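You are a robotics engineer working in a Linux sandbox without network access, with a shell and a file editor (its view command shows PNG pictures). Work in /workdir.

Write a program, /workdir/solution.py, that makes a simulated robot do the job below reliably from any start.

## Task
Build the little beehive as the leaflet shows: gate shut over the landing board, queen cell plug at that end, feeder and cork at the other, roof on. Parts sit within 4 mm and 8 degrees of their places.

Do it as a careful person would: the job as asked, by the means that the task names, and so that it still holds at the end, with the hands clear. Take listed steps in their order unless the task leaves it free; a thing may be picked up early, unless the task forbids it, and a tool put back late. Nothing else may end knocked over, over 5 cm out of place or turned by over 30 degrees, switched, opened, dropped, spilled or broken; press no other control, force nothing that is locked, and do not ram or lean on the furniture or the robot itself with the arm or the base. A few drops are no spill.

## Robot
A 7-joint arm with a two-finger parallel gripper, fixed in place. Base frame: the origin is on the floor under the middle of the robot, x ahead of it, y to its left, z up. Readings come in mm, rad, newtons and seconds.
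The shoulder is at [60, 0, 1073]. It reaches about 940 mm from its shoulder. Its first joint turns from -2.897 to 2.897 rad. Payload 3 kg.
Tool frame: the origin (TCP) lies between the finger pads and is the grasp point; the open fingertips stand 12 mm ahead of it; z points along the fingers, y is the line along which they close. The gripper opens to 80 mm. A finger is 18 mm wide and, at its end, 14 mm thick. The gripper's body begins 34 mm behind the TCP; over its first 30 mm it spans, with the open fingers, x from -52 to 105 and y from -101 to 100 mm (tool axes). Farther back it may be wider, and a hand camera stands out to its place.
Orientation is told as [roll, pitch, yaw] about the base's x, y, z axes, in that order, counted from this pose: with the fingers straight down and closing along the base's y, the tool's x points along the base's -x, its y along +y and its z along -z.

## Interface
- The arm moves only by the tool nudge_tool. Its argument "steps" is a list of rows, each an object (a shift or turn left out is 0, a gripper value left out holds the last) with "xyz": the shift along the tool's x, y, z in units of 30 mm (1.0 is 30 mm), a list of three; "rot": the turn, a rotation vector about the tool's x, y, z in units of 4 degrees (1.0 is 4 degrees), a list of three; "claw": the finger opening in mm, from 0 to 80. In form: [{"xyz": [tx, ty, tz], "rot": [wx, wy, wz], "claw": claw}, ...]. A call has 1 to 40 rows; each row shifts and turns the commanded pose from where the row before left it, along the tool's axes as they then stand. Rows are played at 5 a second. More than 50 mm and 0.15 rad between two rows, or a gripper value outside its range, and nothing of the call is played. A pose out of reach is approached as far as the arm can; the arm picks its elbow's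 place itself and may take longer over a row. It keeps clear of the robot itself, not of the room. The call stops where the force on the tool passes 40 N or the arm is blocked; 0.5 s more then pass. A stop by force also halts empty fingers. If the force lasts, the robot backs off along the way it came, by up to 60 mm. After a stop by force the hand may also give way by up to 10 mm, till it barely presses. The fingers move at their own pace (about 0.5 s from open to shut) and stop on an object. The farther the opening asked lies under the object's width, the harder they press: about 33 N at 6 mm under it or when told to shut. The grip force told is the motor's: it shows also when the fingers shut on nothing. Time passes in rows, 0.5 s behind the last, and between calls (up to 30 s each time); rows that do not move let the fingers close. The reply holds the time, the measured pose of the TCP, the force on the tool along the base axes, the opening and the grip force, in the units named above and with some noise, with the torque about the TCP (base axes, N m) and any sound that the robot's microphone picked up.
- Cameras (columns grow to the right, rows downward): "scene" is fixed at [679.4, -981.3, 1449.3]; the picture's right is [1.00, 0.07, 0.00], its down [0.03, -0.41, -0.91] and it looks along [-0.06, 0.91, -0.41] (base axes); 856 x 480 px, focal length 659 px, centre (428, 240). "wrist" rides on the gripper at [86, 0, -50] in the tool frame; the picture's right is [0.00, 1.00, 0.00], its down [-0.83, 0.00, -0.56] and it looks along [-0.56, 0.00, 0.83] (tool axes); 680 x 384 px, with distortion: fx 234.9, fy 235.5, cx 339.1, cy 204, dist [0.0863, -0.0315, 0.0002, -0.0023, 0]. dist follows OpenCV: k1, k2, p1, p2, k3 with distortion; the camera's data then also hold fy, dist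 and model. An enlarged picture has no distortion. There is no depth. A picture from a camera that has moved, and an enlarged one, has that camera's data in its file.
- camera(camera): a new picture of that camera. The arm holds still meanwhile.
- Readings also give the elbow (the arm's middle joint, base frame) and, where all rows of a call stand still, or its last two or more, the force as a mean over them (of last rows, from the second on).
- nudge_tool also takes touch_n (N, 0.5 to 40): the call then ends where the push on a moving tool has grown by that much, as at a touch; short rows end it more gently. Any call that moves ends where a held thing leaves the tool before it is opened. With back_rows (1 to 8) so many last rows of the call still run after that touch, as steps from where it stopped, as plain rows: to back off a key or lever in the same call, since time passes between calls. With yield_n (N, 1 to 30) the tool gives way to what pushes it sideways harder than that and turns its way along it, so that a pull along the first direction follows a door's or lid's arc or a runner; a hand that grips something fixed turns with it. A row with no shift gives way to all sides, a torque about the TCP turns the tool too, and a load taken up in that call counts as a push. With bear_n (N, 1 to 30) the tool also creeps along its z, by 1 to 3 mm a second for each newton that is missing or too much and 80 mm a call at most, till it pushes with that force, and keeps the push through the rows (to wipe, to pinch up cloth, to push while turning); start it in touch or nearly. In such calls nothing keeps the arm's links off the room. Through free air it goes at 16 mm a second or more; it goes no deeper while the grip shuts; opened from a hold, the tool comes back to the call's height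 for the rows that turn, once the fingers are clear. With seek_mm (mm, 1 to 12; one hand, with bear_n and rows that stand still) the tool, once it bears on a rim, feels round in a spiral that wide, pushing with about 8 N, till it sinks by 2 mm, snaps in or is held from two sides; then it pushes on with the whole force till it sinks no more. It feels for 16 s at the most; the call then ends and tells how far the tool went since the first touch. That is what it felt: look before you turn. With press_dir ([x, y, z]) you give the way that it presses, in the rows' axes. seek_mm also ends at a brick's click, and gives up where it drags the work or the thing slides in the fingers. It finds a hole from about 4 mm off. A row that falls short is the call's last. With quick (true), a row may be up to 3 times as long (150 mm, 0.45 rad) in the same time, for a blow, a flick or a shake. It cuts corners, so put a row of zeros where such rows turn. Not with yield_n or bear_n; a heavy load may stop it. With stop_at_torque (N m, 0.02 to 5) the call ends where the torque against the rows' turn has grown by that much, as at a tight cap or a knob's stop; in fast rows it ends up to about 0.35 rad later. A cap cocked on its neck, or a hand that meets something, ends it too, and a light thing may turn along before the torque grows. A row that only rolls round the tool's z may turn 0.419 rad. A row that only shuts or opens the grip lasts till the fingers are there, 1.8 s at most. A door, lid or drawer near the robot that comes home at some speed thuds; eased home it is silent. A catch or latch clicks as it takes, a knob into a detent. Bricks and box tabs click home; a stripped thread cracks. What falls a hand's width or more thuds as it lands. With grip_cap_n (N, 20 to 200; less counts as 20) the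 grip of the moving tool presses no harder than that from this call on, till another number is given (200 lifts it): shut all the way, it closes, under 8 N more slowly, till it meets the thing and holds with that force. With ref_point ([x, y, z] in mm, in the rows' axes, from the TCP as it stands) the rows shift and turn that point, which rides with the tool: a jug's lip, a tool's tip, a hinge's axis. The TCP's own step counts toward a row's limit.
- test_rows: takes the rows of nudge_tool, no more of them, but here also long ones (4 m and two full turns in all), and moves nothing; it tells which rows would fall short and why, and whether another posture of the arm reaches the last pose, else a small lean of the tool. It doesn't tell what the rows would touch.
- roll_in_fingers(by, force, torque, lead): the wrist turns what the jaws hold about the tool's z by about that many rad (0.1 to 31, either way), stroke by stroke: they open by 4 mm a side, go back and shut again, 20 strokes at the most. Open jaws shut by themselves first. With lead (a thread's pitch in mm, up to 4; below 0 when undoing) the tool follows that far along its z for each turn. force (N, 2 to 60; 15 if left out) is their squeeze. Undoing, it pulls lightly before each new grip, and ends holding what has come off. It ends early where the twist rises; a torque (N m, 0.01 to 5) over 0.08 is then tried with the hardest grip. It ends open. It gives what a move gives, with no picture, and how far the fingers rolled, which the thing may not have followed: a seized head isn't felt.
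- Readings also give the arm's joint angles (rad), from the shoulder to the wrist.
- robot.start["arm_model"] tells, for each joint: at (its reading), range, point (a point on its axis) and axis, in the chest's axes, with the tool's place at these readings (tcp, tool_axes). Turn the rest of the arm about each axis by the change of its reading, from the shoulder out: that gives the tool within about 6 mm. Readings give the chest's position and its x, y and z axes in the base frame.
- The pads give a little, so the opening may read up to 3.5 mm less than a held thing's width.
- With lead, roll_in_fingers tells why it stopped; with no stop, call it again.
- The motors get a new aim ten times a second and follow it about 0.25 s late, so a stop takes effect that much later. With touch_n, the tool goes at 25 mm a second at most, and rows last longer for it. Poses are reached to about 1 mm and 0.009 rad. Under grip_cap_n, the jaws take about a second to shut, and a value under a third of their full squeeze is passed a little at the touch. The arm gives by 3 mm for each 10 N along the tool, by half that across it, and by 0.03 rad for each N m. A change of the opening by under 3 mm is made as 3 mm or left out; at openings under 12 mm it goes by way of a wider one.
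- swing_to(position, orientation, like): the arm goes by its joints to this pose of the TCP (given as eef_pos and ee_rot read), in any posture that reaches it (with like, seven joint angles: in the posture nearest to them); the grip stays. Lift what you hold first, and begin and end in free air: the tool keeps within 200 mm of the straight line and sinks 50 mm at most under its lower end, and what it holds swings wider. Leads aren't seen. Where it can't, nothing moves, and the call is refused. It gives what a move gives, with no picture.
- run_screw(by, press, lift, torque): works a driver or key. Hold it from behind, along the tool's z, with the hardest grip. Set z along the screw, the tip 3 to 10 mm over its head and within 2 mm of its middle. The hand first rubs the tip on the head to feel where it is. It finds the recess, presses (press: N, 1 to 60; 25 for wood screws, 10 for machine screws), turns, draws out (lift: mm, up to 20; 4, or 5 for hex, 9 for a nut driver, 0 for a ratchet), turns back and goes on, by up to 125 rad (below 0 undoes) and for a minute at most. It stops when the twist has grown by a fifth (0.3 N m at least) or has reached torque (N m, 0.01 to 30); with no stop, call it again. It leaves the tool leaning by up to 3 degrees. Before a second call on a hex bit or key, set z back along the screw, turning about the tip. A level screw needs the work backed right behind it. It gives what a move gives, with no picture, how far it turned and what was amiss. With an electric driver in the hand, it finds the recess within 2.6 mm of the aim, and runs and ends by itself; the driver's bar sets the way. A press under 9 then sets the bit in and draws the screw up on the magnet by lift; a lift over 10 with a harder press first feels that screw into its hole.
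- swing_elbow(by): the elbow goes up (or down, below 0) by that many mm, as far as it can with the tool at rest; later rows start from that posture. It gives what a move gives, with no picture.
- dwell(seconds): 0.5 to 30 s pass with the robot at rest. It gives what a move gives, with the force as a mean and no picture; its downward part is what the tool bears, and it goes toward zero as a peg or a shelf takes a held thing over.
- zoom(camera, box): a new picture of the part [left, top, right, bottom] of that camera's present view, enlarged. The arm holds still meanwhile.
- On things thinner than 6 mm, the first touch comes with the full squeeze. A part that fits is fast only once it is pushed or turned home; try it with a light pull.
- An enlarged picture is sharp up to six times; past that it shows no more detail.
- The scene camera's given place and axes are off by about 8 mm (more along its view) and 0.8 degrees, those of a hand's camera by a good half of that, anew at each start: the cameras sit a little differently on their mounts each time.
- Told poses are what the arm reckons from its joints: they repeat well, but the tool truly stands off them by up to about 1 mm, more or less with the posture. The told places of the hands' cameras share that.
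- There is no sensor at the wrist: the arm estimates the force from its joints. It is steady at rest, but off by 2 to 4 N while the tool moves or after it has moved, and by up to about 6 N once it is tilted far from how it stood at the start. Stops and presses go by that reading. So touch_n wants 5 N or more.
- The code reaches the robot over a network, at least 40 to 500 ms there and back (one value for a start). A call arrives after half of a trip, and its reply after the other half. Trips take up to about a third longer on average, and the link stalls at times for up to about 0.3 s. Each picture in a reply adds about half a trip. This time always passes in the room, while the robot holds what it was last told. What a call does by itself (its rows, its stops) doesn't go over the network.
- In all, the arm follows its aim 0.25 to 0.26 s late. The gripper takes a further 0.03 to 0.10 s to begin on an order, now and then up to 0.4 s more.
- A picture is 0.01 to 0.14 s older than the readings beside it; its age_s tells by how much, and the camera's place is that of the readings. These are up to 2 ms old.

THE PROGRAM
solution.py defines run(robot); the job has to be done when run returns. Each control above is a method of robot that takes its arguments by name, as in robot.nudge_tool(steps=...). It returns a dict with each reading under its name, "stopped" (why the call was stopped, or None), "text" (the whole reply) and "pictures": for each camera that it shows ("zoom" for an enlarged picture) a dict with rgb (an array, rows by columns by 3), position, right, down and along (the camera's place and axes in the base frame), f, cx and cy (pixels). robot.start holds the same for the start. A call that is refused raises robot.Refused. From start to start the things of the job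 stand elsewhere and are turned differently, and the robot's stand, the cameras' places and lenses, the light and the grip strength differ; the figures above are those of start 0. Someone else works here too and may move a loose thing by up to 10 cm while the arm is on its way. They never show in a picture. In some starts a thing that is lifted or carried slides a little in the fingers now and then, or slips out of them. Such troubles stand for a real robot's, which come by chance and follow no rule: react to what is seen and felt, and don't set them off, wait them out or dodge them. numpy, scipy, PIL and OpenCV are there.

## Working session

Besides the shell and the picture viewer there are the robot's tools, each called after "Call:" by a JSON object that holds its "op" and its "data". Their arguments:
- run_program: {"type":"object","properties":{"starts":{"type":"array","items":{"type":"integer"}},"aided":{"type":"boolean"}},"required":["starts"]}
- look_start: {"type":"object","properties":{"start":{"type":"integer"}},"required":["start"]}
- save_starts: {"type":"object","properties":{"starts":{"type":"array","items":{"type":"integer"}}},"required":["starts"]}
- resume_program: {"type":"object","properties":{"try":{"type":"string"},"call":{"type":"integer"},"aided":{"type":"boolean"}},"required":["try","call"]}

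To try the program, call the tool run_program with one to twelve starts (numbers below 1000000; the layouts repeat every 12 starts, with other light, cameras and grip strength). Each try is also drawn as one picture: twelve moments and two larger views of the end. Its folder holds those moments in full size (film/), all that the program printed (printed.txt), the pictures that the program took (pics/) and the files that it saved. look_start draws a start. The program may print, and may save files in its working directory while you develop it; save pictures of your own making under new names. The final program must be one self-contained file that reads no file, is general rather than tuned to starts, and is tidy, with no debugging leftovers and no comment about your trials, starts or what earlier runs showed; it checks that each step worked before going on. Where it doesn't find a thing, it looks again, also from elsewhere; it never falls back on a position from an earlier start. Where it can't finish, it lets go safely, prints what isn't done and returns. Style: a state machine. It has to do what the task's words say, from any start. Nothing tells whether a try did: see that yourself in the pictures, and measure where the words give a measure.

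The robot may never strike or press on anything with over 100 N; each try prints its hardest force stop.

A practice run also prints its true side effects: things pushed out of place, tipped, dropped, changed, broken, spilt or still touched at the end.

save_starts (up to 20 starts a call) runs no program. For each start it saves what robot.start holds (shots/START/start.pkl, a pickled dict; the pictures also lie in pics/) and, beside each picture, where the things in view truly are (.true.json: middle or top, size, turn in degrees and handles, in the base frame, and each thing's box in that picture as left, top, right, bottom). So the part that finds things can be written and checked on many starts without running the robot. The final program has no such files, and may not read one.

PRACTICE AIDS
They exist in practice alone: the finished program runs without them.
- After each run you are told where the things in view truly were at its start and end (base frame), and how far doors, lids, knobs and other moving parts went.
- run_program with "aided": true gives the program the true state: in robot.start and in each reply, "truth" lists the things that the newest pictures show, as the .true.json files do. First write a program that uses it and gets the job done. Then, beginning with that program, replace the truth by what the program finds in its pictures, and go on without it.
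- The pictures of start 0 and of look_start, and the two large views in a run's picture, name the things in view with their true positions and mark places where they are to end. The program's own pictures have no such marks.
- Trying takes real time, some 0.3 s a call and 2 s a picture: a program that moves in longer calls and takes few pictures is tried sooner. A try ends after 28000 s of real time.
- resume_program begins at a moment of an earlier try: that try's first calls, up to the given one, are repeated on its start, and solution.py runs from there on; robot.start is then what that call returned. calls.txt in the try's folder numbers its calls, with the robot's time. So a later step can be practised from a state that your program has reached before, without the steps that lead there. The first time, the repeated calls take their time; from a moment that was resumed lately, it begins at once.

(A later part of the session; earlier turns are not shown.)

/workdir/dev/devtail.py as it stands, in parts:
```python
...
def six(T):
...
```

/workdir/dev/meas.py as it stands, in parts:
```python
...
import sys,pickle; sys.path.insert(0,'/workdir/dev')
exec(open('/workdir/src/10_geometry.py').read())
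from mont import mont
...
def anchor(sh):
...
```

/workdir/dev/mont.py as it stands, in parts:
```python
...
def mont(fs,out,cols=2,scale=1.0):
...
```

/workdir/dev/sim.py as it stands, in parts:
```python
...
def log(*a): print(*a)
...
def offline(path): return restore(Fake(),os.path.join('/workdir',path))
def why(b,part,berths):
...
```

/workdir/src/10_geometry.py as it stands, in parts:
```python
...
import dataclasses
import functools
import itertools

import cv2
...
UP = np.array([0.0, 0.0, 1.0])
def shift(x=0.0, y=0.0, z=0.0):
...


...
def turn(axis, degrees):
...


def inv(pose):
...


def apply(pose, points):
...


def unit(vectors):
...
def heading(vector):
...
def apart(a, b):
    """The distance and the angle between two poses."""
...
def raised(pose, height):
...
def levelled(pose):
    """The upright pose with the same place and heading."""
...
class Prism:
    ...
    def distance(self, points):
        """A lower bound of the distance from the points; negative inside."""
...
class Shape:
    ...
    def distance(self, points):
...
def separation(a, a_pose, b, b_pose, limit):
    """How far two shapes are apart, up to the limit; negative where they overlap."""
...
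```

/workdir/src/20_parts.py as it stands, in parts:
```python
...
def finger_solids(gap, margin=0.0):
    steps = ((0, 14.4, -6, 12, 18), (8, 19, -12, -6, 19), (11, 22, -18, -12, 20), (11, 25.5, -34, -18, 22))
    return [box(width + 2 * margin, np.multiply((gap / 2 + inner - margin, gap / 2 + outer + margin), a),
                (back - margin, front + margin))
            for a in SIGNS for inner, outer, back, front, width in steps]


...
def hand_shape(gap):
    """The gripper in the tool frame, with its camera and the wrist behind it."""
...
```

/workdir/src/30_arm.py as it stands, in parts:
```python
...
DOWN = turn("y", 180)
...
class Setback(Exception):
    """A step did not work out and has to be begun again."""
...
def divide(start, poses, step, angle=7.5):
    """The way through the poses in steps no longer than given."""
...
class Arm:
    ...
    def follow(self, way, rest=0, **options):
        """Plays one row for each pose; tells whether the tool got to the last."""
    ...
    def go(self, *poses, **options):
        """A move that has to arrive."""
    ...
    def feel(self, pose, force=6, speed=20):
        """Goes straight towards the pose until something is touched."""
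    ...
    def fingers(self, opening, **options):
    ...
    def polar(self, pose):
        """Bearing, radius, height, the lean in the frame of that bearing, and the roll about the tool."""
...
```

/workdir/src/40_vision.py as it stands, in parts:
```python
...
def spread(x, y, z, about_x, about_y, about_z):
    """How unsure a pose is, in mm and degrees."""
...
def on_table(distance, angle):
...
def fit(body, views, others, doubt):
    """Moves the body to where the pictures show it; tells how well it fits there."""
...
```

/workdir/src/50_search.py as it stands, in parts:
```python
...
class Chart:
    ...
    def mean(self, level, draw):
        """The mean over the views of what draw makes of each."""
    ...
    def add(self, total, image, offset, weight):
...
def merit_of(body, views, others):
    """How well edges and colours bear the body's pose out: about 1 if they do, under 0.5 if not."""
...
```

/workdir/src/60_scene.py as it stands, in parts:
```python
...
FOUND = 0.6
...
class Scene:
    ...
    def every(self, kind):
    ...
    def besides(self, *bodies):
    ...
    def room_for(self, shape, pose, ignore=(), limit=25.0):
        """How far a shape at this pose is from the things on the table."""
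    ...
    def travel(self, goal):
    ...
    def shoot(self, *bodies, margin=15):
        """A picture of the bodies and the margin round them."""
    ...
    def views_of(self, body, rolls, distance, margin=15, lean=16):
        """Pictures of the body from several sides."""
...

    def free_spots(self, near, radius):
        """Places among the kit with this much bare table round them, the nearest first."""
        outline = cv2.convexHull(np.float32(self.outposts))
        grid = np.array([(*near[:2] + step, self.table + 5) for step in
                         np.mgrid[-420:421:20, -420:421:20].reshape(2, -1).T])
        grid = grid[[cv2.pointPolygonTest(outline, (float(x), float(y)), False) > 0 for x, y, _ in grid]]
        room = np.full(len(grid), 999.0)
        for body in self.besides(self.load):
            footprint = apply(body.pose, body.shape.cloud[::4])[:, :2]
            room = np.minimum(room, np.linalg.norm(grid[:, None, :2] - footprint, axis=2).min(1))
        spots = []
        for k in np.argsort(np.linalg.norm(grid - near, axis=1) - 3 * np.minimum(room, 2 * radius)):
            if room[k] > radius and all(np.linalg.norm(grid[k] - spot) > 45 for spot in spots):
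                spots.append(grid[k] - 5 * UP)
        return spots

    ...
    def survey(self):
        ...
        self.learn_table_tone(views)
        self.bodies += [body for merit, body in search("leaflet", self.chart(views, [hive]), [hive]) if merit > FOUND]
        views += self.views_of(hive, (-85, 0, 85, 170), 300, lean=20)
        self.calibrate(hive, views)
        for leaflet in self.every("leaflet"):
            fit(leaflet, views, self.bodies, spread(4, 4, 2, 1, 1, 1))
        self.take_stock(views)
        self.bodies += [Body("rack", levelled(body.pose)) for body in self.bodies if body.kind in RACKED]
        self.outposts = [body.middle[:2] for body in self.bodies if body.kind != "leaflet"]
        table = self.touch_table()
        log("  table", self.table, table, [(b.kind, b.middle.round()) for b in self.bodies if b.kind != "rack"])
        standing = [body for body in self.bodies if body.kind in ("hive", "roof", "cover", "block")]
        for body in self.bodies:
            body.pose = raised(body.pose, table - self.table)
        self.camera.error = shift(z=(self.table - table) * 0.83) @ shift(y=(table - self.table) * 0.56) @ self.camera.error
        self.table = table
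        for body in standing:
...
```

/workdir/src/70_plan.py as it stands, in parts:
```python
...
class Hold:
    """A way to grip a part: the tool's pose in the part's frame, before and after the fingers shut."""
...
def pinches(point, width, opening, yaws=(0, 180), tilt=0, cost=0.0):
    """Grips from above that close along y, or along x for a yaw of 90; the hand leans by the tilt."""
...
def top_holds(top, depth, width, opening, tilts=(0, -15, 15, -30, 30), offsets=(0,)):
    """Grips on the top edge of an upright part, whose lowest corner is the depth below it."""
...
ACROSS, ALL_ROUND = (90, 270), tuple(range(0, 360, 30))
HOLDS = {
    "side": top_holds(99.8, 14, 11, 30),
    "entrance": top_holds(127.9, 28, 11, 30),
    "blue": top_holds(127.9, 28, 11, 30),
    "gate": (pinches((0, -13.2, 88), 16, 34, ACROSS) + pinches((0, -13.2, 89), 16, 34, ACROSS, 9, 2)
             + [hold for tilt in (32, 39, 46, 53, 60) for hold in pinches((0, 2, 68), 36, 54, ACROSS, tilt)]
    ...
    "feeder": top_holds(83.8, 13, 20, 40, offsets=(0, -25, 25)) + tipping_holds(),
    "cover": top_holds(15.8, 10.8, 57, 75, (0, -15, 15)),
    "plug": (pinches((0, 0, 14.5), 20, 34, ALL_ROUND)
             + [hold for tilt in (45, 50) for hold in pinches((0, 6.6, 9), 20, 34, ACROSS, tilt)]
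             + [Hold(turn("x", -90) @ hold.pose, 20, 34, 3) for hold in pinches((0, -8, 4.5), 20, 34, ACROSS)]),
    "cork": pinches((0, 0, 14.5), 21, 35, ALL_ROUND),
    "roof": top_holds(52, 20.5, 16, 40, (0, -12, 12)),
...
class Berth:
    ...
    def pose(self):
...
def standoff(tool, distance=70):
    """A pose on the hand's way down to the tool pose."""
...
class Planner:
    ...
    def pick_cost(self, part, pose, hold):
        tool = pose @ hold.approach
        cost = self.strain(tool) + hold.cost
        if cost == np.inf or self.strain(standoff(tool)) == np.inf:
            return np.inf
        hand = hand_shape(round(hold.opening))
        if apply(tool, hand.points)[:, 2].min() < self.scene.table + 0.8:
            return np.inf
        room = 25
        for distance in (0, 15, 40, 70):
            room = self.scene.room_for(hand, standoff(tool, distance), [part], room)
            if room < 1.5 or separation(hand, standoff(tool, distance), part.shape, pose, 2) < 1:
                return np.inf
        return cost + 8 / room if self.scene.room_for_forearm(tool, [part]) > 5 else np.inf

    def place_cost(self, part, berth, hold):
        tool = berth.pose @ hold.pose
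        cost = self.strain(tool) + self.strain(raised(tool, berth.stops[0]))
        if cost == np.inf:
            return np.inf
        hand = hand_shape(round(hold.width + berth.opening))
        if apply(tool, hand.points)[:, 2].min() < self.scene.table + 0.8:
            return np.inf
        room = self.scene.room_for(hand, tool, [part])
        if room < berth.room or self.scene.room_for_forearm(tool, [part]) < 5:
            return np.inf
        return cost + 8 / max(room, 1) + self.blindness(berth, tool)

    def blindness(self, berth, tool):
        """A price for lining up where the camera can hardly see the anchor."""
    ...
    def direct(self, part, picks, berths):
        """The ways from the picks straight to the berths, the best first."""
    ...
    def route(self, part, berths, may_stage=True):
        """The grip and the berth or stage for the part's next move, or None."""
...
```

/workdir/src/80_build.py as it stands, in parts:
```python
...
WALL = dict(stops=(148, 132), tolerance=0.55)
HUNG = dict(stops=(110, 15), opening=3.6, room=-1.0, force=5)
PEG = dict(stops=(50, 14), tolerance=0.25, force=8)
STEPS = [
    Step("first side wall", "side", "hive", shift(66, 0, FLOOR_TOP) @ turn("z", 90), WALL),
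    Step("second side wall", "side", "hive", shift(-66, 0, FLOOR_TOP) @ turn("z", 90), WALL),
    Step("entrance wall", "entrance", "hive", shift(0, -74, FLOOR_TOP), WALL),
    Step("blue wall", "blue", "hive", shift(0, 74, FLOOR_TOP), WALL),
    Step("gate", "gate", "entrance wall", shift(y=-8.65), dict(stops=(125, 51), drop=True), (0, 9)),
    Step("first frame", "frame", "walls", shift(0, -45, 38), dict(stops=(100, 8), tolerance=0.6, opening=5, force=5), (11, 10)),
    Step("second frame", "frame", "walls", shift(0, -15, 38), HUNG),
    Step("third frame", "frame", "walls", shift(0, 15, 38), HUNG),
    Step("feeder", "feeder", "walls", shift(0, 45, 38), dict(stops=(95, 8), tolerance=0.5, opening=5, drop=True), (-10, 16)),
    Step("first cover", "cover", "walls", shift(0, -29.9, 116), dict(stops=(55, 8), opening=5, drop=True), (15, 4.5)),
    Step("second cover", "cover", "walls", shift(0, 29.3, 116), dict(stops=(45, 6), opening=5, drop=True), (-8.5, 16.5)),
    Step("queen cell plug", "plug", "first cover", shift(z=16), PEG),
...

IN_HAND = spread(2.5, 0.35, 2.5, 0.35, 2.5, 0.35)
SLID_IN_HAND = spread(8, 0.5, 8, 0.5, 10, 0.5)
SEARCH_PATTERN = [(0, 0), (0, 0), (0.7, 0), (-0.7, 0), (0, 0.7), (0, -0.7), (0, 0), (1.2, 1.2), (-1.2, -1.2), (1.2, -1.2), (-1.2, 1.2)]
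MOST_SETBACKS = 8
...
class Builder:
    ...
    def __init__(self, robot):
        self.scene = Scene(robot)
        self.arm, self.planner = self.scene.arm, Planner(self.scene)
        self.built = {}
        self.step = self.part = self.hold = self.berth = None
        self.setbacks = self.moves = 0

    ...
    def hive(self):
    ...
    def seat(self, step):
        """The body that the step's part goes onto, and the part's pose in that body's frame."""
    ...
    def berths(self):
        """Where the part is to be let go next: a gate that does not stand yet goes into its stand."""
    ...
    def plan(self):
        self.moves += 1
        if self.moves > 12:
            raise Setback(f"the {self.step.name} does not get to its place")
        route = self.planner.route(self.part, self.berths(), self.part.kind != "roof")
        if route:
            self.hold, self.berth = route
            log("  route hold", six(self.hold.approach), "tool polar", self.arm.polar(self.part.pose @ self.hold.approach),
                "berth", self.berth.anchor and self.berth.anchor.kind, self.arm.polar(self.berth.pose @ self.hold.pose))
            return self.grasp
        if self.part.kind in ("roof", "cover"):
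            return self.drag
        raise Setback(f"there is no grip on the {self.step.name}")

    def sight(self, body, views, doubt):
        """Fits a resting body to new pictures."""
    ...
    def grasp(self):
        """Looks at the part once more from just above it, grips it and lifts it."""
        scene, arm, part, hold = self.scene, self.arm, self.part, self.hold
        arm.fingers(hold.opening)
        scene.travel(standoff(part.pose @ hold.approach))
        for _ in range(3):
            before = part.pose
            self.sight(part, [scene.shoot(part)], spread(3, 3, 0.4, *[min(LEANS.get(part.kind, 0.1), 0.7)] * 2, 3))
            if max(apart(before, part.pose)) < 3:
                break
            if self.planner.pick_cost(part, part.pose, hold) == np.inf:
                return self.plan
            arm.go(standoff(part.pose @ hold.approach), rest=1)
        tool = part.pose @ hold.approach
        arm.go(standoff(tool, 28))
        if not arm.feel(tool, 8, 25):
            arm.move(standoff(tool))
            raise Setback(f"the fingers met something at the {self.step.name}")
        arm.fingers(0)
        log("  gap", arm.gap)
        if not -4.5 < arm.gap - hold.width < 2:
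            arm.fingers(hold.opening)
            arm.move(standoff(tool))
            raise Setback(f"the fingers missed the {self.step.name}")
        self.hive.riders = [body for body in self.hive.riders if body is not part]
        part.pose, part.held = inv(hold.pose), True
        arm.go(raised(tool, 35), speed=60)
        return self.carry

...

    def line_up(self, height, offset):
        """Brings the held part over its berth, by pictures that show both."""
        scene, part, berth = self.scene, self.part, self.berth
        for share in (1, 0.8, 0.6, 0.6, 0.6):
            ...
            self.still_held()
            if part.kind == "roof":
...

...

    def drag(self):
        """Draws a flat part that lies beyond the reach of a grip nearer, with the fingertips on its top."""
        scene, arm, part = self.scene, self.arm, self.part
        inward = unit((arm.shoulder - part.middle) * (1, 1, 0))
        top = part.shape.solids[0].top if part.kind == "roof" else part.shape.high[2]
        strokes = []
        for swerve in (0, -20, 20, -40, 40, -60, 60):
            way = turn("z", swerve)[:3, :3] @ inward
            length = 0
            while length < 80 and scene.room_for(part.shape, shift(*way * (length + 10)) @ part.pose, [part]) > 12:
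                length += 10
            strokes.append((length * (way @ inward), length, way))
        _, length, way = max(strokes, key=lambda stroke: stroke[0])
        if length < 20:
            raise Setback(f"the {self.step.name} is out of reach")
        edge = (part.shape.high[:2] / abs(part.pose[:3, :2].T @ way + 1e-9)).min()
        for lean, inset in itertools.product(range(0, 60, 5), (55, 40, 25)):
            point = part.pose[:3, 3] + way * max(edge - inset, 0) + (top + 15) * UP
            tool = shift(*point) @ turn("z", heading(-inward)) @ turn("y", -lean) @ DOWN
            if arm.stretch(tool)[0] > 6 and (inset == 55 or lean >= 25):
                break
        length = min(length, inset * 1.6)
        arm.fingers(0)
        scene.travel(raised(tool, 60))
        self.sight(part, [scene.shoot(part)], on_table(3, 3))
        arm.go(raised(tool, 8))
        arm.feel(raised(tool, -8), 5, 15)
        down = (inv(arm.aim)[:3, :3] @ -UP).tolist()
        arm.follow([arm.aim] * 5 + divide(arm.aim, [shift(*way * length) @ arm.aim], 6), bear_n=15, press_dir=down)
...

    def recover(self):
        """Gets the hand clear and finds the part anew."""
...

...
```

View /tmp/m.png

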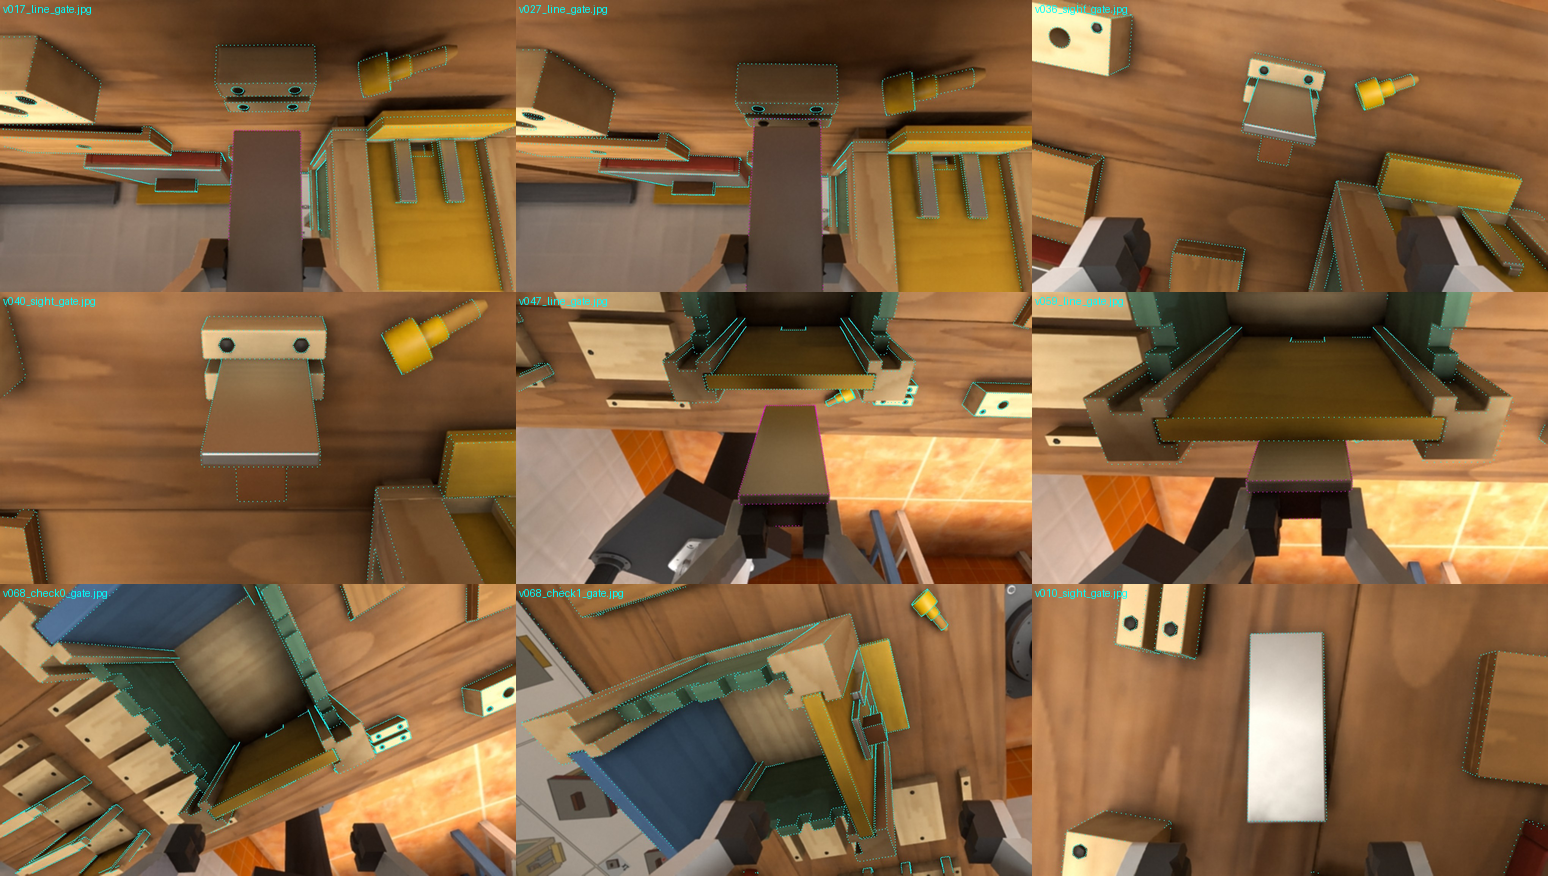

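```bash
cd /workdir; cat > /tmp/a.py <<'E'
exec(open('/workdir/dev/sim.py').read())
b=offline('runs/017_start27/ck218.pkl')
b.step=STEPS[5];b.part=min(b.scene.every('frame'),key=lambda x:np.linalg.norm(x.middle-b.arm.shoulder))
B=b.berths()
why(b,b.part,B)
print(six(inv(b.hive.pose)@B[0].pose))
t=B[0].pose@HOLDS['frame'][0].pose
for x in b.scene.bodies:
    r=separation(hand_shape(19),t,x.shape,x.pose,20)
    if r<20: print(x.kind,r)
E
python3 /tmp/a.py
```

```text
[  0.   0.  84.   0. 180.   0.] pick 0.6 strain 0.1 low 73.2 room 18.5 self 8.0 place [inf inf] [ 68.6 514.8 825.2   0.   -0.   66.4]
[   0.    0.   84. -180.    0.    0.] pick 3.2 strain 2.8 low 73.2 room 18.5 self 8.0 place [inf inf] [  68.6  514.8  825.2    0.    -0.  -113.6]
[  0.   0.  86.   0. 165.   0.] pick 2.6 strain 0.3 low 73.2 room 17.6 self 8.0 place [inf inf] [ 68.6 514.8 827.1   0.2  -0.1  66.4]
[   0.    0.   86. -178.    0.  -23.] pick 5.2 strain 2.9 low 73.2 room 17.6 self 8.0 place [inf inf] [  68.6  514.8  827.1    0.2   -0.1 -113.6]
[   0.    0.   86.   -0. -165.   -0.] pick 2.6 strain 0.3 low 73.2 room 17.6 self 8.0 place [inf inf] [ 68.6 514.8 827.1  -0.2   0.1  66.4]
[  0.   0.  86. 178.  -0. -23.] pick 5.3 strain 2.9 low 73.2 room 17.6 self 8.0 place [inf inf] [  68.6  514.8  827.1   -0.2    0.1 -113.6]
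[  0.   0.  87.   0. 150.   0.] pick 4.8 strain 0.6 low 73.2 room 17.5 self 8.0 place [inf inf] [ 68.6 514.8 828.1   0.5  -0.2  66.4]
[   0.    0.   87. -174.    0.  -47.] pick 7.5 strain 3.2 low 73.2 room 17.5 self 8.0 place [inf inf] [  68.6  514.8  828.1    0.5   -0.2 -113.6]
[   0.    0.   87.   -0. -150.   -0.] pick 4.8 strain 0.6 low 73.2 room 17.4 self 8.0 place [inf inf] [ 68.6 514.8 828.1  -0.5   0.2  66.4]
[  0.   0.  87. 174.  -0. -47.] pick inf strain 3.3 low 73.2 room 17.4 self 8.0 place [inf inf] [  68.6  514.8  828.1   -0.5    0.2 -113.6]
[ -0.09 -33.68  48.     0.     0.    -0.24]
blue 14.049007237517856
entrance -1.5659350538740355
```

```bash
cd /workdir; python3 - <<'E'
p='src/20_parts.py';s=open(p).read()
s=s.replace('''    steps = ((0, 14.4, -6, 12, 18), (8, 19, -12, -6, 19), (11, 22, -18, -12, 20), (11, 25.5, -34, -18, 22))
''','''    steps = ((0, 14.4, -6, 12, 18), (8, 18, -10, -6, 19), (10, 20.2, -14, -10, 19), (11, 22.3, -18, -14, 20),
             (11, 25.5, -34, -18, 22))
''')
open(p,'w').write(s)
p='src/80_build.py';s=open(p).read()
s=s.replace("opening=5, force=5), (11, 10))","opening=5, force=5), (14, 10))")
s=s.replace("tolerance=0.5, opening=5, drop=True), (-10, 16))","opening=4.4, room=0, drop=True), (-11, 17.5))")
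s=s.replace('''IN_HAND = spread(2.5, 0.35, 2.5, 0.35, 2.5, 0.35)
SLID_IN_HAND = spread(8, 0.5, 8, 0.5, 10, 0.5)
''','''IN_HAND = spread(1.0, 0.35, 1.0, 0.35, 1.2, 0.35)
SLID_IN_HAND = spread(6, 0.4, 6, 0.4, 8, 0.4)
''')
s=s.replace('''            before = part.pose
            fit(part, [view], scene.bodies, IN_HAND)
            merit = merit_of(part, [view], scene.bodies)
            if merit < FOUND:
                part.pose = before
                fit(part, [view], scene.bodies, SLID_IN_HAND)
                log("  slid?", round(merit, 2), round(merit_of(part, [view], scene.bodies), 2))
''','''            merit = self.sight_in_hand(view)
''')
s=s.replace('''    def line_up(self, height, offset):''','''    def sight_in_hand(self, view):
        """Fits the held part to the picture, as it was gripped or as it may have slid since."""
        part, results = self.part, []
        for doubt in (IN_HAND, SLID_IN_HAND):
            part.pose = self.grip
            results.append((fit(part, [view], self.scene.bodies, doubt), part.pose))
        (kept, kept_pose), (slid, slid_pose) = results
        if slid > kept + 0.07:
            log("  SLID %.2f %.2f" % (kept, slid))
            self.grip = kept_pose = slid_pose
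        part.pose = kept_pose
        return max(kept, slid)

    def line_up(self, height, offset):''')
s=s.replace('''        part.pose, part.held = inv(hold.pose), True
''','''        self.grip = part.pose = inv(hold.pose)
        part.held = True
''')
s=s.replace("self.step = self.part = self.hold = self.berth = None","self.step = self.part = self.hold = self.grip = self.berth = None")
open(p,'w').write(s)
E
cat > /tmp/a.py <<'E'
exec(open('/workdir/dev/sim.py').read())
b=offline('runs/017_start27/ck218.pkl')
for st in STEPS[5:]:
    b.step=st;b.part=min([x for x in b.scene.every(st.kind) if x not in b.built.values()],key=lambda x:np.linalg.norm(x.middle-b.arm.shoulder))
    B=b.berths();t0=time.time();r=b.planner.route(b.part,B)
    print(st.name,'%.1fs'%(time.time()-t0),end=' ')
    h,be=r if r else (HOLDS[st.kind][0],B[0])
    t=be.pose@h.pose
    print(bool(r),be.anchor and be.anchor.kind,six(h.approach).round(),b.arm.polar(b.part.pose@h.approach).round(1),b.arm.polar(t).round(1),[(x.kind,round(separation(hand_shape(round(h.width+be.opening)),t,x.shape,x.pose,6),1)) for x in b.scene.besides(b.part) if separation(hand_shape(round(h.width+be.opening)),t,x.shape,x.pose,6)<6])
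    a,p=b.seat(st);b.part.pose=a.pose@p;b.built[st.name]=b.part
E
python3 /tmp/a.py
```

```text
first frame 0.2s True hive [  0.   0.  87.   0. 150.   0.] [ 68.6 514.8 828.1   0.5  -0.2  66.4] [ 29.4 600.6 874.7  -0.5  -0.2 -72.9] [('blue', np.float64(3.3)), ('entrance', np.float64(1.5))]
second frame 0.2s True hive [  0.   0.  84.   0. 180.   0.] [ 66.  575.  824.8   0.   -0.   69. ] [ 29.8 615.9 861.7  -0.    0.  106.6] [('blue', np.float64(4.1)), ('entrance', np.float64(4.1)), ('frame', np.float64(-0.4))]
third frame 0.2s True hive [  0.   0.  84.   0. 180.   0.] [ 63.9 636.3 824.6  -0.   -0.   71.1] [ 30.6 644.7 861.6  -0.    0.  105.8] [('blue', np.float64(4.1)), ('entrance', np.float64(4.1)), ('frame', np.float64(-0.3))]
feeder 0.4s True hive [-25.   0.  85.   0. 165.   0.] [ 54.4 811.2 825.2   0.2  -0.1  61.7] [ 29.  670.1 880.    0.2   0.1 107.4] [('blue', np.float64(0.0)), ('frame', np.float64(4.2))]
first cover 0.5s False hive [  0.   0.  17.   0. 180.   0.] [  3.  758.4 757.    0.    0.  125. ] [ 29.8 616.  877.4  -0.    0.  -73.4] [('entrance', np.float64(-0.2)), ('frame', np.float64(3.7)), ('frame', np.float64(3.7)), ('feeder', np.float64(4.8))]
second cover 0.0s False hive [  0.   0.  17.   0. 180.   0.] [ 19.6 765.3 757.   -0.    0.  207.2] [ 30.7 650.4 889.3  -0.    0.  -74.3] [('blue', np.float64(1.9)), ('cover', np.float64(5.7))]
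queen cell plug 0.1s False cover [  0.   0.  14.   0. 180.   0.] [ 16.8 516.7 749.7   0.8   1.4  60.2] [ 29.4 601.7 894.5  -0.    0.  -73. ] []
cork 0.7s True cover [  0.   0.  14.  90. 156.  -0.] [ -2.9 672.9 786.5  -0.    0.   29.1] [ 30.9 658.6 886.3  -0.    0.   45.5] [('cover', np.float64(2.7))]
roof 0.0s False hive [  0.   0.  44.   0. 180.   0.] [ 11.5 875.7 783.5   0.    0.  -65.3] [ 30.2 630.1 911.4  -0.    0.  -73.6] []
```

```bash
cd /workdir; python3 - <<'E'
p='src/80_build.py';s=open(p).read()
s=s.replace("opening=5, force=5), (14, 10))","opening=4.4, room=0, force=5), (14.5, 10))")
s=s.replace("opening=5, drop=True), (15, 4.5))","opening=4.4, room=0, drop=True), (17, 4.5))")
s=s.replace("opening=5, drop=True), (-8.5, 16.5))","opening=4.4, room=0, drop=True), (-8.5, 16.5))")
s=s.replace("opening=4.4, room=0, drop=True), (-11, 17.5))","opening=4.4, room=-0.5, drop=True), (-11, 17.5))")
s=s.replace("opening=3.6, room=-1.0","opening=3.4, room=-1.5")
open(p,'w').write(s)
p='src/70_plan.py';s=open(p).read()
s=s.replace("return cost + 8 / max(room, 1) + self.blindness(berth, tool)","return cost + 8 / max(room, 3) + self.blindness(berth, tool)")
open(p,'w').write(s)
E
cat > /tmp/a.py <<'E'
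exec(open('/workdir/dev/sim.py').read())
b=offline('runs/017_start27/ck218.pkl')
for st in STEPS[5:]:
    b.step=st;b.part=min([x for x in b.scene.every(st.kind) if x not in b.built.values()],key=lambda x:np.linalg.norm(x.middle-b.arm.shoulder))
    B=b.berths();t0=time.time();r=b.planner.route(b.part,B)
    print(st.name,'%.1fs'%(time.time()-t0),end=' ')
    h,be=r if r else (HOLDS[st.kind][0],B[0])
    t=be.pose@h.pose
    print(bool(r),be.anchor and be.anchor.kind,six(h.approach).round(),b.arm.polar(b.part.pose@h.approach).round(1),b.arm.polar(t).round(1),[(x.kind,round(float(separation(hand_shape(round(h.width+be.opening)),t,x.shape,x.pose,6)),1)) for x in b.scene.besides(b.part) if separation(hand_shape(round(h.width+be.opening)),t,x.shape,x.pose,6)<6])
    if not r and st.kind!='roof':
        if st.kind=='plug': HOLDS['plug']=HOLDS['plug'][12:];print(b.part.pose)
        why(b,b.part,B)
    a,p=b.seat(st);b.part.pose=a.pose@p;b.built[st.name]=b.part
E
python3 /tmp/a.py
```

```text
first frame 0.2s True hive [  0.   0.  84.   0. 180.   0.] [ 68.6 514.8 825.2   0.   -0.   66.4] [ 29.4 601.1 871.8  -0.    0.  107. ] [('entrance', 2.4)]
second frame 0.2s True hive [  0.   0.  84.   0. 180.   0.] [ 66.  575.  824.8   0.   -0.   69. ] [ 29.8 615.9 861.7  -0.    0.  106.6] [('blue', 4.1), ('entrance', 4.1), ('frame', 0.1)]
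third frame 0.1s True hive [  0.   0.  84.   0. 180.   0.] [ 63.9 636.3 824.6  -0.   -0.   71.1] [ 30.6 644.7 861.6  -0.    0.  105.8] [('blue', 4.1), ('entrance', 4.1), ('frame', 0.2)]
feeder 0.4s True hive [  0.   0.  85.   0. 165.   0.] [ 55.9 823.4 825.1   0.2  -0.1  60.1] [ 31.  663.1 880.    0.3   0.1 105.4] [('blue', -0.1), ('frame', 3.9)]
first cover 0.2s True hive [  0.   0.  17.   0. 180.   0.] [  3.  758.4 757.    0.    0.  125. ] [ 29.9 618.  877.4  -0.    0.  106.5] [('entrance', 1.7), ('frame', 3.7), ('frame', 3.7), ('feeder', 3.7)]
second cover 0.0s False hive [  0.   0.  17.   0. 180.   0.] [ 19.6 765.3 757.   -0.    0.  207.2] [ 30.7 650.4 889.3  -0.    0.  -74.3] [('blue', 2.4), ('cover', 5.7)]
[  0.   0.  17.   0. 180.   0.] pick inf strain inf low 5.0 room -13.9 self 8.9 place [3.5 3.1] [ 19.6 765.3 757.   -0.    0.  207.2]
[   0.    0.   17. -180.    0.    0.] pick inf strain 0.5 low 5.0 room -13.9 self 8.9 place [3.1 3.5] [ 19.6 765.3 757.   -0.    0.   27.2]
[  0.   0.  19.   0. 165.   0.] pick inf strain inf low 5.0 room -13.9 self 8.9 place [3.7 3.4] [ 19.6 765.3 758.9  -0.1   0.2 207.2]
[   0.    0.   19. -178.    0.  -23.] pick inf strain inf low 5.0 room -13.9 self 8.9 place [3.3 3.7] [ 19.6 765.3 758.9  -0.1   0.2  27.2]
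[   0.    0.   19.   -0. -165.   -0.] pick inf strain inf low 5.0 room -13.9 self 8.9 place [3.7 3.3] [ 19.6 765.3 758.9   0.1  -0.2 207.2]
[  0.   0.  19. 178.  -0. -23.] pick inf strain 0.4 low 5.0 room -13.9 self 8.9 place [3.4 3.7] [ 19.6 765.3 758.9   0.1  -0.2  27.2]
queen cell plug 0.1s False cover [  0.   0.  14.   0. 180.   0.] [ 16.8 516.7 749.7   0.8   1.4  60.2] [ 29.4 601.7 894.5  -0.    0.  -73. ] []
[[  0.23   0.02   0.97 540.67]
 [  0.97  -0.01  -0.23 152.52]
 [  0.     1.    -0.02 749.94]
 [  0.     0.     0.     1.  ]]
[   0.    7.    9.  101. -101.   42.] pick inf strain 1.4 low -25.7 room -19.4 self 7.0 place [5.7 5.2 5.1 inf] [ 17.1 512.1 756.4   0.4   0.7 149.8]
[  0.   7.   9. 101. 101. -42.] pick inf strain 1.3 low 1.5 room -19.4 self 7.0 place [inf inf inf inf] [ 17.1 512.1 756.4   0.4   0.7 -30.2]
[  0.   7.   9.  98. -98.  45.] pick inf strain 1.2 low -16.1 room -21.7 self 7.0 place [7.  5.7 5.5 inf] [ 17.1 512.1 756.4   0.4   0.6 149.8]
[  0.   7.   9.  98.  98. -45.] pick inf strain 1.1 low 1.4 room -21.7 self 7.0 place [inf inf inf inf] [ 17.1 512.1 756.4   0.4   0.6 -30.2]
[  0.   4.   8.  69. -69.  69.] pick inf strain 0.3 low 2.1 room -15.4 self 7.0 place [inf inf inf inf] [ 17.1 511.2 754.3   0.    0.  149.7]
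[  0.   4.   8.  69.  69. -69.] pick inf strain 0.2 low 2.1 room -15.4 self 7.0 place [inf inf inf inf] [ 17.1 511.2 754.3   0.    0.  -30.3]
cork 0.7s True cover [  0.   0.  14.  90. 156.  -0.] [ -2.9 672.9 786.5  -0.    0.   29.1] [ 30.9 658.6 886.3  -0.    0.   45.5] [('cover', 2.7)]
roof 0.0s False hive [  0.   0.  44.   0. 180.   0.] [ 11.5 875.7 783.5   0.    0.  -65.3] [ 30.2 630.1 911.4  -0.    0.  -73.6] []
```

```bash
cd /workdir; python3 - <<'E'
p='src/70_plan.py';s=open(p).read()
s=s.replace('''             + [Hold(turn("x", -90) @ hold.pose, 20, 34, 3) for hold in pinches((0, -8, 4.5), 20, 34, ACROSS)]),
''','''             + [Hold(turn("x", -90) @ hold.pose, hold.width, hold.opening, 3)
                for hold in pinches((0, -8, 4.5), 20, 34, ACROSS) + pinches((0, 7, 4.5), 42, 56)]),
''')
s=s.replace("            if room < 1.5 or separation","            if room < 2.5 or separation")
s+='''
    def slides(self, part, berths):
        """Free shifts over the table after which the part can be gripped for the berths, the best first."""
        scene = self.scene
        holds = {hold for _, hold, _ in self.direct(part, [(hold, 0) for hold in HOLDS[part.kind]], berths)}
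        least_room = min(scene.room_for(part.shape, part.pose, [part]) - 1, 6)
        least_depth = min(scene.depth_in_kit(part.middle) - 1, -30)
        found = []
        for angle in range(0, 360, 20):
            for length in range(15, 211, 15):
                stroke = apply(turn("z", angle), (length, 0, 0))
                pose = shift(*stroke) @ part.pose
                if (scene.room_for(part.shape, pose, [part], 7) < least_room
                        or scene.depth_in_kit(part.middle + stroke) < least_depth):
                    break
                cost = min([self.pick_cost(part, pose, hold) for hold in holds] + [np.inf])
                found += [(cost + length / 25, stroke)] if cost < np.inf else []
                if cost < 1.5:
                    break
        return [stroke for _, stroke in sorted(found, key=lambda slide: slide[0])]

    def dragging(self, part, stroke):
        """Where the shut fingertips are to press on the part's top, and how far to draw it from there, or None."""
        face = part.shape.solids[-1 if part.kind == "cover" else 0]
        upward = part.shape.normals @ part.pose[2, :3] > 0.9
        spots = apply(part.pose, part.shape.skin[upward & (face.distance(part.shape.skin) < 0.1)])
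        middle, inward = spots.mean(0), unit((self.arm.shoulder - part.middle) * (1, 1, 0))
        spans = ((spots - middle) @ inward).max(), ((spots - middle) @ unit(stroke)).max()
        options = []
        for ahead in (spans[0] - 50, spans[0] - 30) if part.kind == "roof" else (0,):
            point = middle + ahead * inward
            way = unit(stroke) * min(np.linalg.norm(stroke) * 1.15, max(35, 1.6 * (spans[1] - ahead)))
            for lean, roll in itertools.product(range(0, 50, 5), range(-90, 181, 15)):
                tool = shift(*point) @ turn("z", heading(-inward)) @ turn("y", -lean) @ turn("z", roll) @ DOWN
                tool = raised(tool, point[2] - apply(tool, hand_shape(0).points)[:, 2].min())
                strain = max(self.strain(tool), self.strain(shift(*way) @ tool), self.strain(standoff(tool, 40)))
                options.append((strain + abs(roll) / 400 + lean / 15 + ahead / 40, tool, way))
        for strain, tool, way in sorted(options, key=lambda option: option[0])[:60]:
            if strain < np.inf and all(self.scene.room_for(hand_shape(0), pose, [part], 7) > 6
                                       for pose in (tool, shift(*way) @ tool, standoff(tool, 40))):
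                return tool, way
        return None
'''
open(p,'w').write(s)
p='src/60_scene.py';s=open(p).read()
s=s.replace('''    def free_spots(self, near, radius):
        """Places among the kit with this much bare table round them, the nearest first."""
        outline = cv2.convexHull(np.float32(self.outposts))
''','''    def depth_in_kit(self, point):
        """How far the point is inside the area that the kit first took up, where there is sure to be table."""
        return cv2.pointPolygonTest(cv2.convexHull(np.float32(self.outposts)), (point[0], point[1]), True)

    def free_spots(self, near, radius):
        """Places among the kit with this much bare table round them, the nearest first."""
''')
s=s.replace("grid = grid[[cv2.pointPolygonTest(outline, (float(x), float(y)), False) > 0 for x, y, _ in grid]]","grid = grid[[self.depth_in_kit(spot) > 0 for spot in grid]]")
s=s.replace('''for body in self.bodies if body.kind != "leaflet"]''','''for body in self.bodies if body.kind not in ("leaflet", "gate", "plug")]''')
open(p,'w').write(s)
p='src/80_build.py';s=open(p).read()
a=s.index('    def drag(self):');b=s.index('    def recover(self):')
s=s[:a]+'''    def drag(self):
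        """Draws a flat part that is out of reach, or too near to others, over the table by its top."""
        scene, arm, part = self.scene, self.arm, self.part
        choices = (self.planner.dragging(part, stroke) for stroke in self.planner.slides(part, self.berths())[:8])
        tool, stroke = next(filter(None, choices), (None, None))
        if tool is None:
            raise Setback(f"there is no grip on the {self.step.name}")
        log("  drag", arm.polar(tool), stroke)
        arm.fingers(0)
        scene.travel(standoff(tool, 40))
        before = part.pose
        self.sight(part, [scene.shoot(part)], on_table(3, 3))
        if max(apart(before, part.pose)) > 8:
            return self.plan
        arm.go(raised(tool, 8))
        arm.feel(raised(tool, -6), 5, 15)
        down = (inv(arm.aim)[:3, :3] @ -UP).tolist()
        arm.follow([arm.aim] * 4 + divide(arm.aim, [shift(*stroke) @ arm.aim], 6), bear_n=10, press_dir=down)
        arm.aim = arm.pose
        arm.go(raised(arm.aim, 20), standoff(arm.aim, 70))
        start = part.pose
        part.pose = shift(*stroke * 0.75) @ part.pose
        arm.fingers(80)
        self.sight(part, scene.views_of(part, (0,), 240, 40), on_table(10, 5))
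        log("  dragged", (part.pose - start)[:3, 3], six(inv(start) @ part.pose)[3:])
        return self.plan

'''+s[b:]
s=s.replace('''        if self.part.kind in ("roof", "cover"):
            return self.drag''','''        if self.part.kind in ("roof", "cover", "gate"):
            return self.drag''')
open(p,'w').write(s)
E
cat > /tmp/a.py <<'E'
exec(open('/workdir/dev/sim.py').read())
b=offline(sys.argv[1])
for st in STEPS:
    if st.name in b.built: continue
    loose=[x for x in b.scene.every(st.kind) if x not in b.built.values()]
    if not loose: print(st.name,'MISSING');break
    b.step=st;b.part=min(loose,key=lambda x:np.linalg.norm(x.middle-b.arm.shoulder))
    for it in range(5):
        B=b.berths();t0=time.time();r=b.planner.route(b.part,B,st.kind!='roof')
        if not r:
            if st.kind not in('roof','cover','gate'): print(st.name,'NO GRIP');break
            S=b.planner.slides(b.part,B);d=next(filter(None,(b.planner.dragging(b.part,x) for x in S[:8])),None)
            if not d: print(st.name,'NO DRAG',len(S));break
            print(st.name,'%.1fs drag'%(time.time()-t0),S[0].round(),d[1].round(),b.arm.polar(d[0]).round(1));b.part.pose=shift(*d[1]*.8)@b.part.pose;continue
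        h,be=r;t=be.pose@h.pose
        if st.kind not in('side','blue','entrance','frame') or h.cost: print(st.name,'%.1fs'%(time.time()-t0),be.anchor and be.anchor.kind,'hold',HOLDS[st.kind].index(h),'cost %.1f %.1f'%(b.planner.pick_cost(b.part,b.part.pose,h),b.planner.place_cost(b.part,be,h)),b.arm.polar(b.part.pose@h.approach).round(1)[[1,3,4,5]],b.arm.polar(t).round(1)[[1,3,4,5]])
        b.part.pose=be.pose
        if be.anchor and be.anchor.kind!='stand': break
    a,p=b.seat(st);b.part.pose=a.pose@p;b.built[st.name]=b.part
E
cp /tmp/a.py dev/dry.py; python3 dev/dry.py runs/017_start27/ck218.pkl
```

```text
feeder 0.4s hive hold 6 cost 4.2 3.4 [823.4   0.2  -0.1  60.1] [663.1   0.3   0.1 105.4]
first cover 0.2s hive hold 0 cost 2.9 3.1 [758.4   0.    0.  125. ] [618.   -0.    0.  106.5]
second cover NO DRAG 0
queen cell plug 2.7s None hold 18 cost 6.3 1.0 [498.3   0.    0.   58.8] [709.9  -0.   -0.   -9.3]
queen cell plug 0.2s cover hold 13 cost 2.8 4.9 [707.5   0.8  -0.1 -98. ] [595.4   0.2  -0.7  17.2]
cork 0.7s cover hold 10 cost 1.9 3.0 [672.9  -0.    0.   29.1] [658.6  -0.    0.   45.5]
roof 0.6s drag [-85. -31.   0.] [-65. -24.   0.] [ 11.5 804.4 781.1   0.   -0.2   0. ]
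roof 0.8s drag [-42. -15.   0.] [-49. -18.   0.] [ 10.9 749.7 779.8   0.   -0.    0. ]
roof 0.1s hive hold 1 cost 1.0 1.0 [780.5   0.    0.  115.8] [630.1  -0.    0.  106.4]
```

```bash
cd /workdir; cat >> dev/sim.py <<'E'
def topview(b,extra=(),k=0.9,size=(760,900)):
    R=turn('z',-heading(b.hive.middle-b.arm.shoulder));im=np.full((size[0],size[1],3),255,'u1')
    def px(p): q=apply(R,np.atleast_2d(p)-b.arm.shoulder);return np.c_[size[1]/2-q[:,1]*k,size[0]-(q[:,0]-280)*k].astype(np.int32)
    for shape,pose,col,name in [(x.shape,x.pose,(0,0,0) if x.kind!='rack' else (180,180,180),x.kind) for x in b.scene.bodies]+list(extra):
        for so in shape.solids:
            c=apply(pose,[(x,y,z) for x,y in so.outline for z in(so.bottom,so.top)]);cv2.polylines(im,[cv2.convexHull(px(c))],True,col,1)
    cv2.polylines(im,[cv2.convexHull(px(np.c_[np.array(b.scene.outposts),np.zeros(len(b.scene.outposts))]))],True,(0,200,0),1)
    return im
E
cat > /tmp/a.py <<'E'
exec(open('/workdir/dev/sim.py').read())
b=offline('runs/017_start27/ck218.pkl')
mont([topview(b)],'/tmp/m.png',1)
E
python3 /tmp/a.py
```

```text
(no output)
```

View /tmp/m.png

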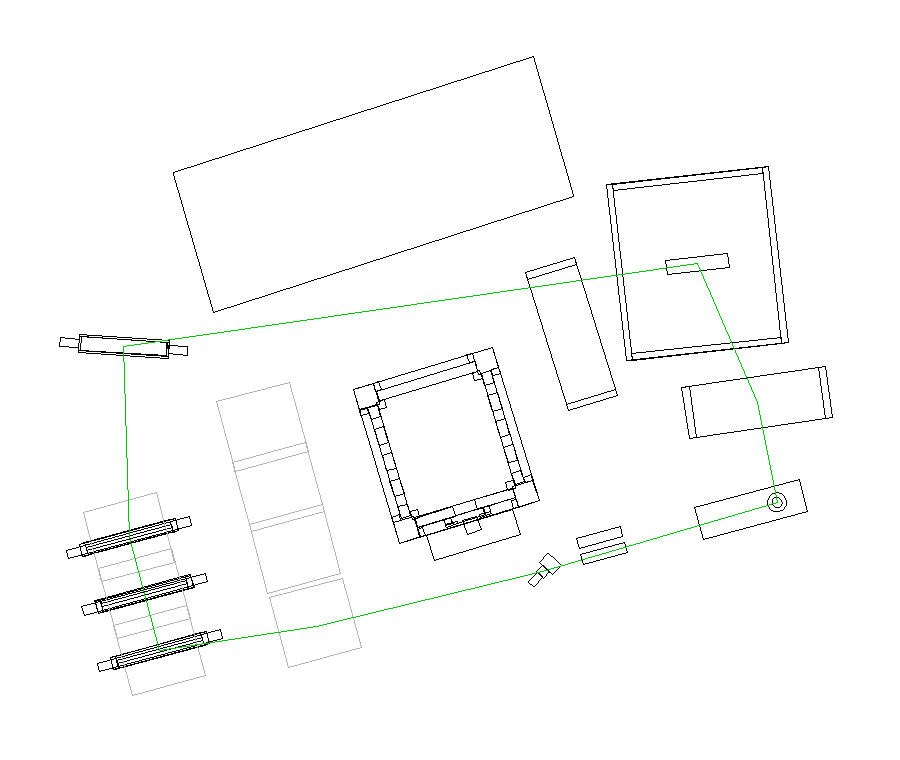

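```bash
cd /workdir; python3 - <<'E'
p='src/70_plan.py';s=open(p).read()
a=s.index('    def slides(self');b=s.index('    def dragging(self')
s=s[:a]+'''    def slides(self, part, berths, step=12.0):
        """First strokes of free ways over the table to where the part can be gripped, the best first."""
        scene, axes = self.scene, step * levelled(part.pose)[:3, :2]
        holds = {hold for _, hold, _ in self.direct(part, [(hold, 0) for hold in HOLDS[part.kind]], berths)}
        least_room = min(scene.room_for(part.shape, part.pose, [part]) - 1, 6)
        least_depth = min(scene.depth_in_kit(part.middle) - 1, -30)

        @functools.lru_cache(None)
        def free(cell):
            return (scene.depth_in_kit(part.middle + axes @ cell) > least_depth
                    and scene.room_for(part.shape, shift(*axes @ cell) @ part.pose, [part], 7) > least_room)

        queue, seen, found = [(0.0, [(0, 0)])], set(), []
        while queue and queue[0][0] < min([320] + [25 * total for total, _ in found]):
            length, path = heapq.heappop(queue)
            if path[-1] in seen:
                continue
            seen.add(path[-1])
            cost = min([self.pick_cost(part, shift(*axes @ path[-1]) @ part.pose, hold) for hold in holds] + [np.inf])
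            if cost < np.inf and length:
                found.append((cost + length / 25, path))
            for move in itertools.product((-1, 0, 1), repeat=2):
                cell = path[-1][0] + move[0], path[-1][1] + move[1]
                if cell not in seen and free(cell):
                    heapq.heappush(queue, (length + step * np.hypot(*move), path + [cell]))
        return [axes @ next(cell for cell in path[::-1] if all(free(tuple(spot)) for spot in np.linspace((0, 0), cell, 12)[1:]))
                for _, path in sorted(found)[:6]]

'''+s[b:]
s=s.replace('''"cover": top_holds(15.8, 10.8, 57, 75, (0, -15, 15)),''','''"cover": top_holds(15.8, 10.8, 57, 73, (0, -15, 15), (0, -25, 25, -45, 45)),''')
open(p,'w').write(s)
p='src/10_geometry.py';s=open(p).read()
s=s.replace("import functools\n","import functools\nimport heapq\n")
open(p,'w').write(s)
p='src/80_build.py';s=open(p).read()
s=s.replace("self.planner.slides(part, self.berths())[:8])","self.planner.slides(part, self.berths()))")
open(p,'w').write(s)
E
python3 dev/dry.py runs/017_start27/ck218.pkl;  ./mk "dict(setbacks=0,ck='/workdir/runs/017_start27/ck218.pkl')"; tail -3 runs/017_start27/calls.txt
```

```text
feeder 0.4s hive hold 6 cost 4.2 3.4 [823.4   0.2  -0.1  60.1] [663.1   0.3   0.1 105.4]
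first cover 0.5s hive hold 0 cost 2.9 3.1 [758.4   0.    0.  125. ] [618.   -0.    0.  106.5]
second cover NO DRAG 3
queen cell plug 2.6s None hold 18 cost 6.3 1.0 [498.3   0.    0.   58.8] [709.9  -0.   -0.   -9.3]
queen cell plug 0.2s cover hold 13 cost 2.8 4.9 [707.5   0.8  -0.1 -98. ] [595.4   0.2  -0.7  17.2]
cork 0.7s cover hold 10 cost 1.9 3.0 [672.9  -0.    0.   29.1] [658.6  -0.    0.   45.5]
roof 1.7s drag [-94.   6.   0.] [-89.   6.   0.] [ 11.5 804.4 781.1   0.   -0.2   0. ]
roof 0.0s hive hold 3 cost 3.2 1.2 [806.9  -0.2  -0.1 113.4] [630.1  -0.2  -0.1 106.5]
1928 solution.py
216 355.3 s zoom
217 358.8 s nudge_tool
218 359.0 s zoom
```

```bash
cd /workdir; cat > /tmp/a.py <<'E'
exec(open('/workdir/dev/sim.py').read())
b=offline('runs/017_start27/ck218.pkl')
b.step=STEPS[10];b.part=part=max(b.scene.every('cover'),key=lambda x:x.middle[1])
b.scene.bodies=[x for x in b.scene.bodies if x.kind!='cover' or x is part]
S=b.planner.slides(part,b.berths());print(S)
face=part.shape.solids[-1];upward = part.shape.normals @ part.pose[2, :3] > 0.9
print(upward.sum(),(face.distance(part.shape.skin)<.1).sum())
for roll in range(-90,181,30):
    tool=shift(*part.middle+20*UP)@turn('z',heading(part.middle-b.arm.shoulder)+roll)@DOWN
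    print(roll,b.planner.strain(tool),[(x.kind,round(float(separation(hand_shape(0),tool,x.shape,x.pose,9)),1)) for x in b.scene.besides(part) if separation(hand_shape(0),tool,x.shape,x.pose,9)<9])
print(b.planner.dragging(part,S[0]))
E
python3 /tmp/a.py
```

```text
[array([-40.53, -60.71,   0.  ]), array([-48.74, -69.46,   0.  ]), array([-56.96, -78.21,   0.  ]), array([-24.1 , -43.21,   0.  ]), array([ 6.61, 59.64,  0.  ]), array([-32.32, -51.96,   0.  ])]
166 374
-90 0.8596964423892417 []
-60 0.5966923512144902 [('hive', -10.2), ('side', -5.3), ('blue', 5.6)]
-30 0.5109943889215935 [('side', 1.8)]
0 0.4685054832469641 [('hive', 0.7)]
30 0.44312620401849423 [('hive', -14.4), ('side', -3.6)]
60 0.44312620401849423 [('hive', 3.0), ('side', -3.5)]
90 0.4685054832469641 []
120 0.5109943889215935 []
150 0.5966923512144902 []
180 0.8596964423892417 [('hive', 0.7)]
(array([[ -1.  ,  -0.08,   0.  , 780.75],
       [ -0.08,   1.  ,   0.  , 257.45],
       [ -0.  ,   0.  ,  -1.  , 767.82],
       [  0.  ,   0.  ,   0.  ,   1.  ]]), array([-46.61, -69.81,   0.  ]))
```

```bash
cd /workdir; sed -i "s/'NO DRAG',len(S))/'NO DRAG',np.round(S),b.part.middle)/" dev/dry.py; python3 dev/dry.py runs/017_start27/ck218.pkl | grep NO
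```

```text
second cover NO DRAG [[  7.  60.   0.]
```

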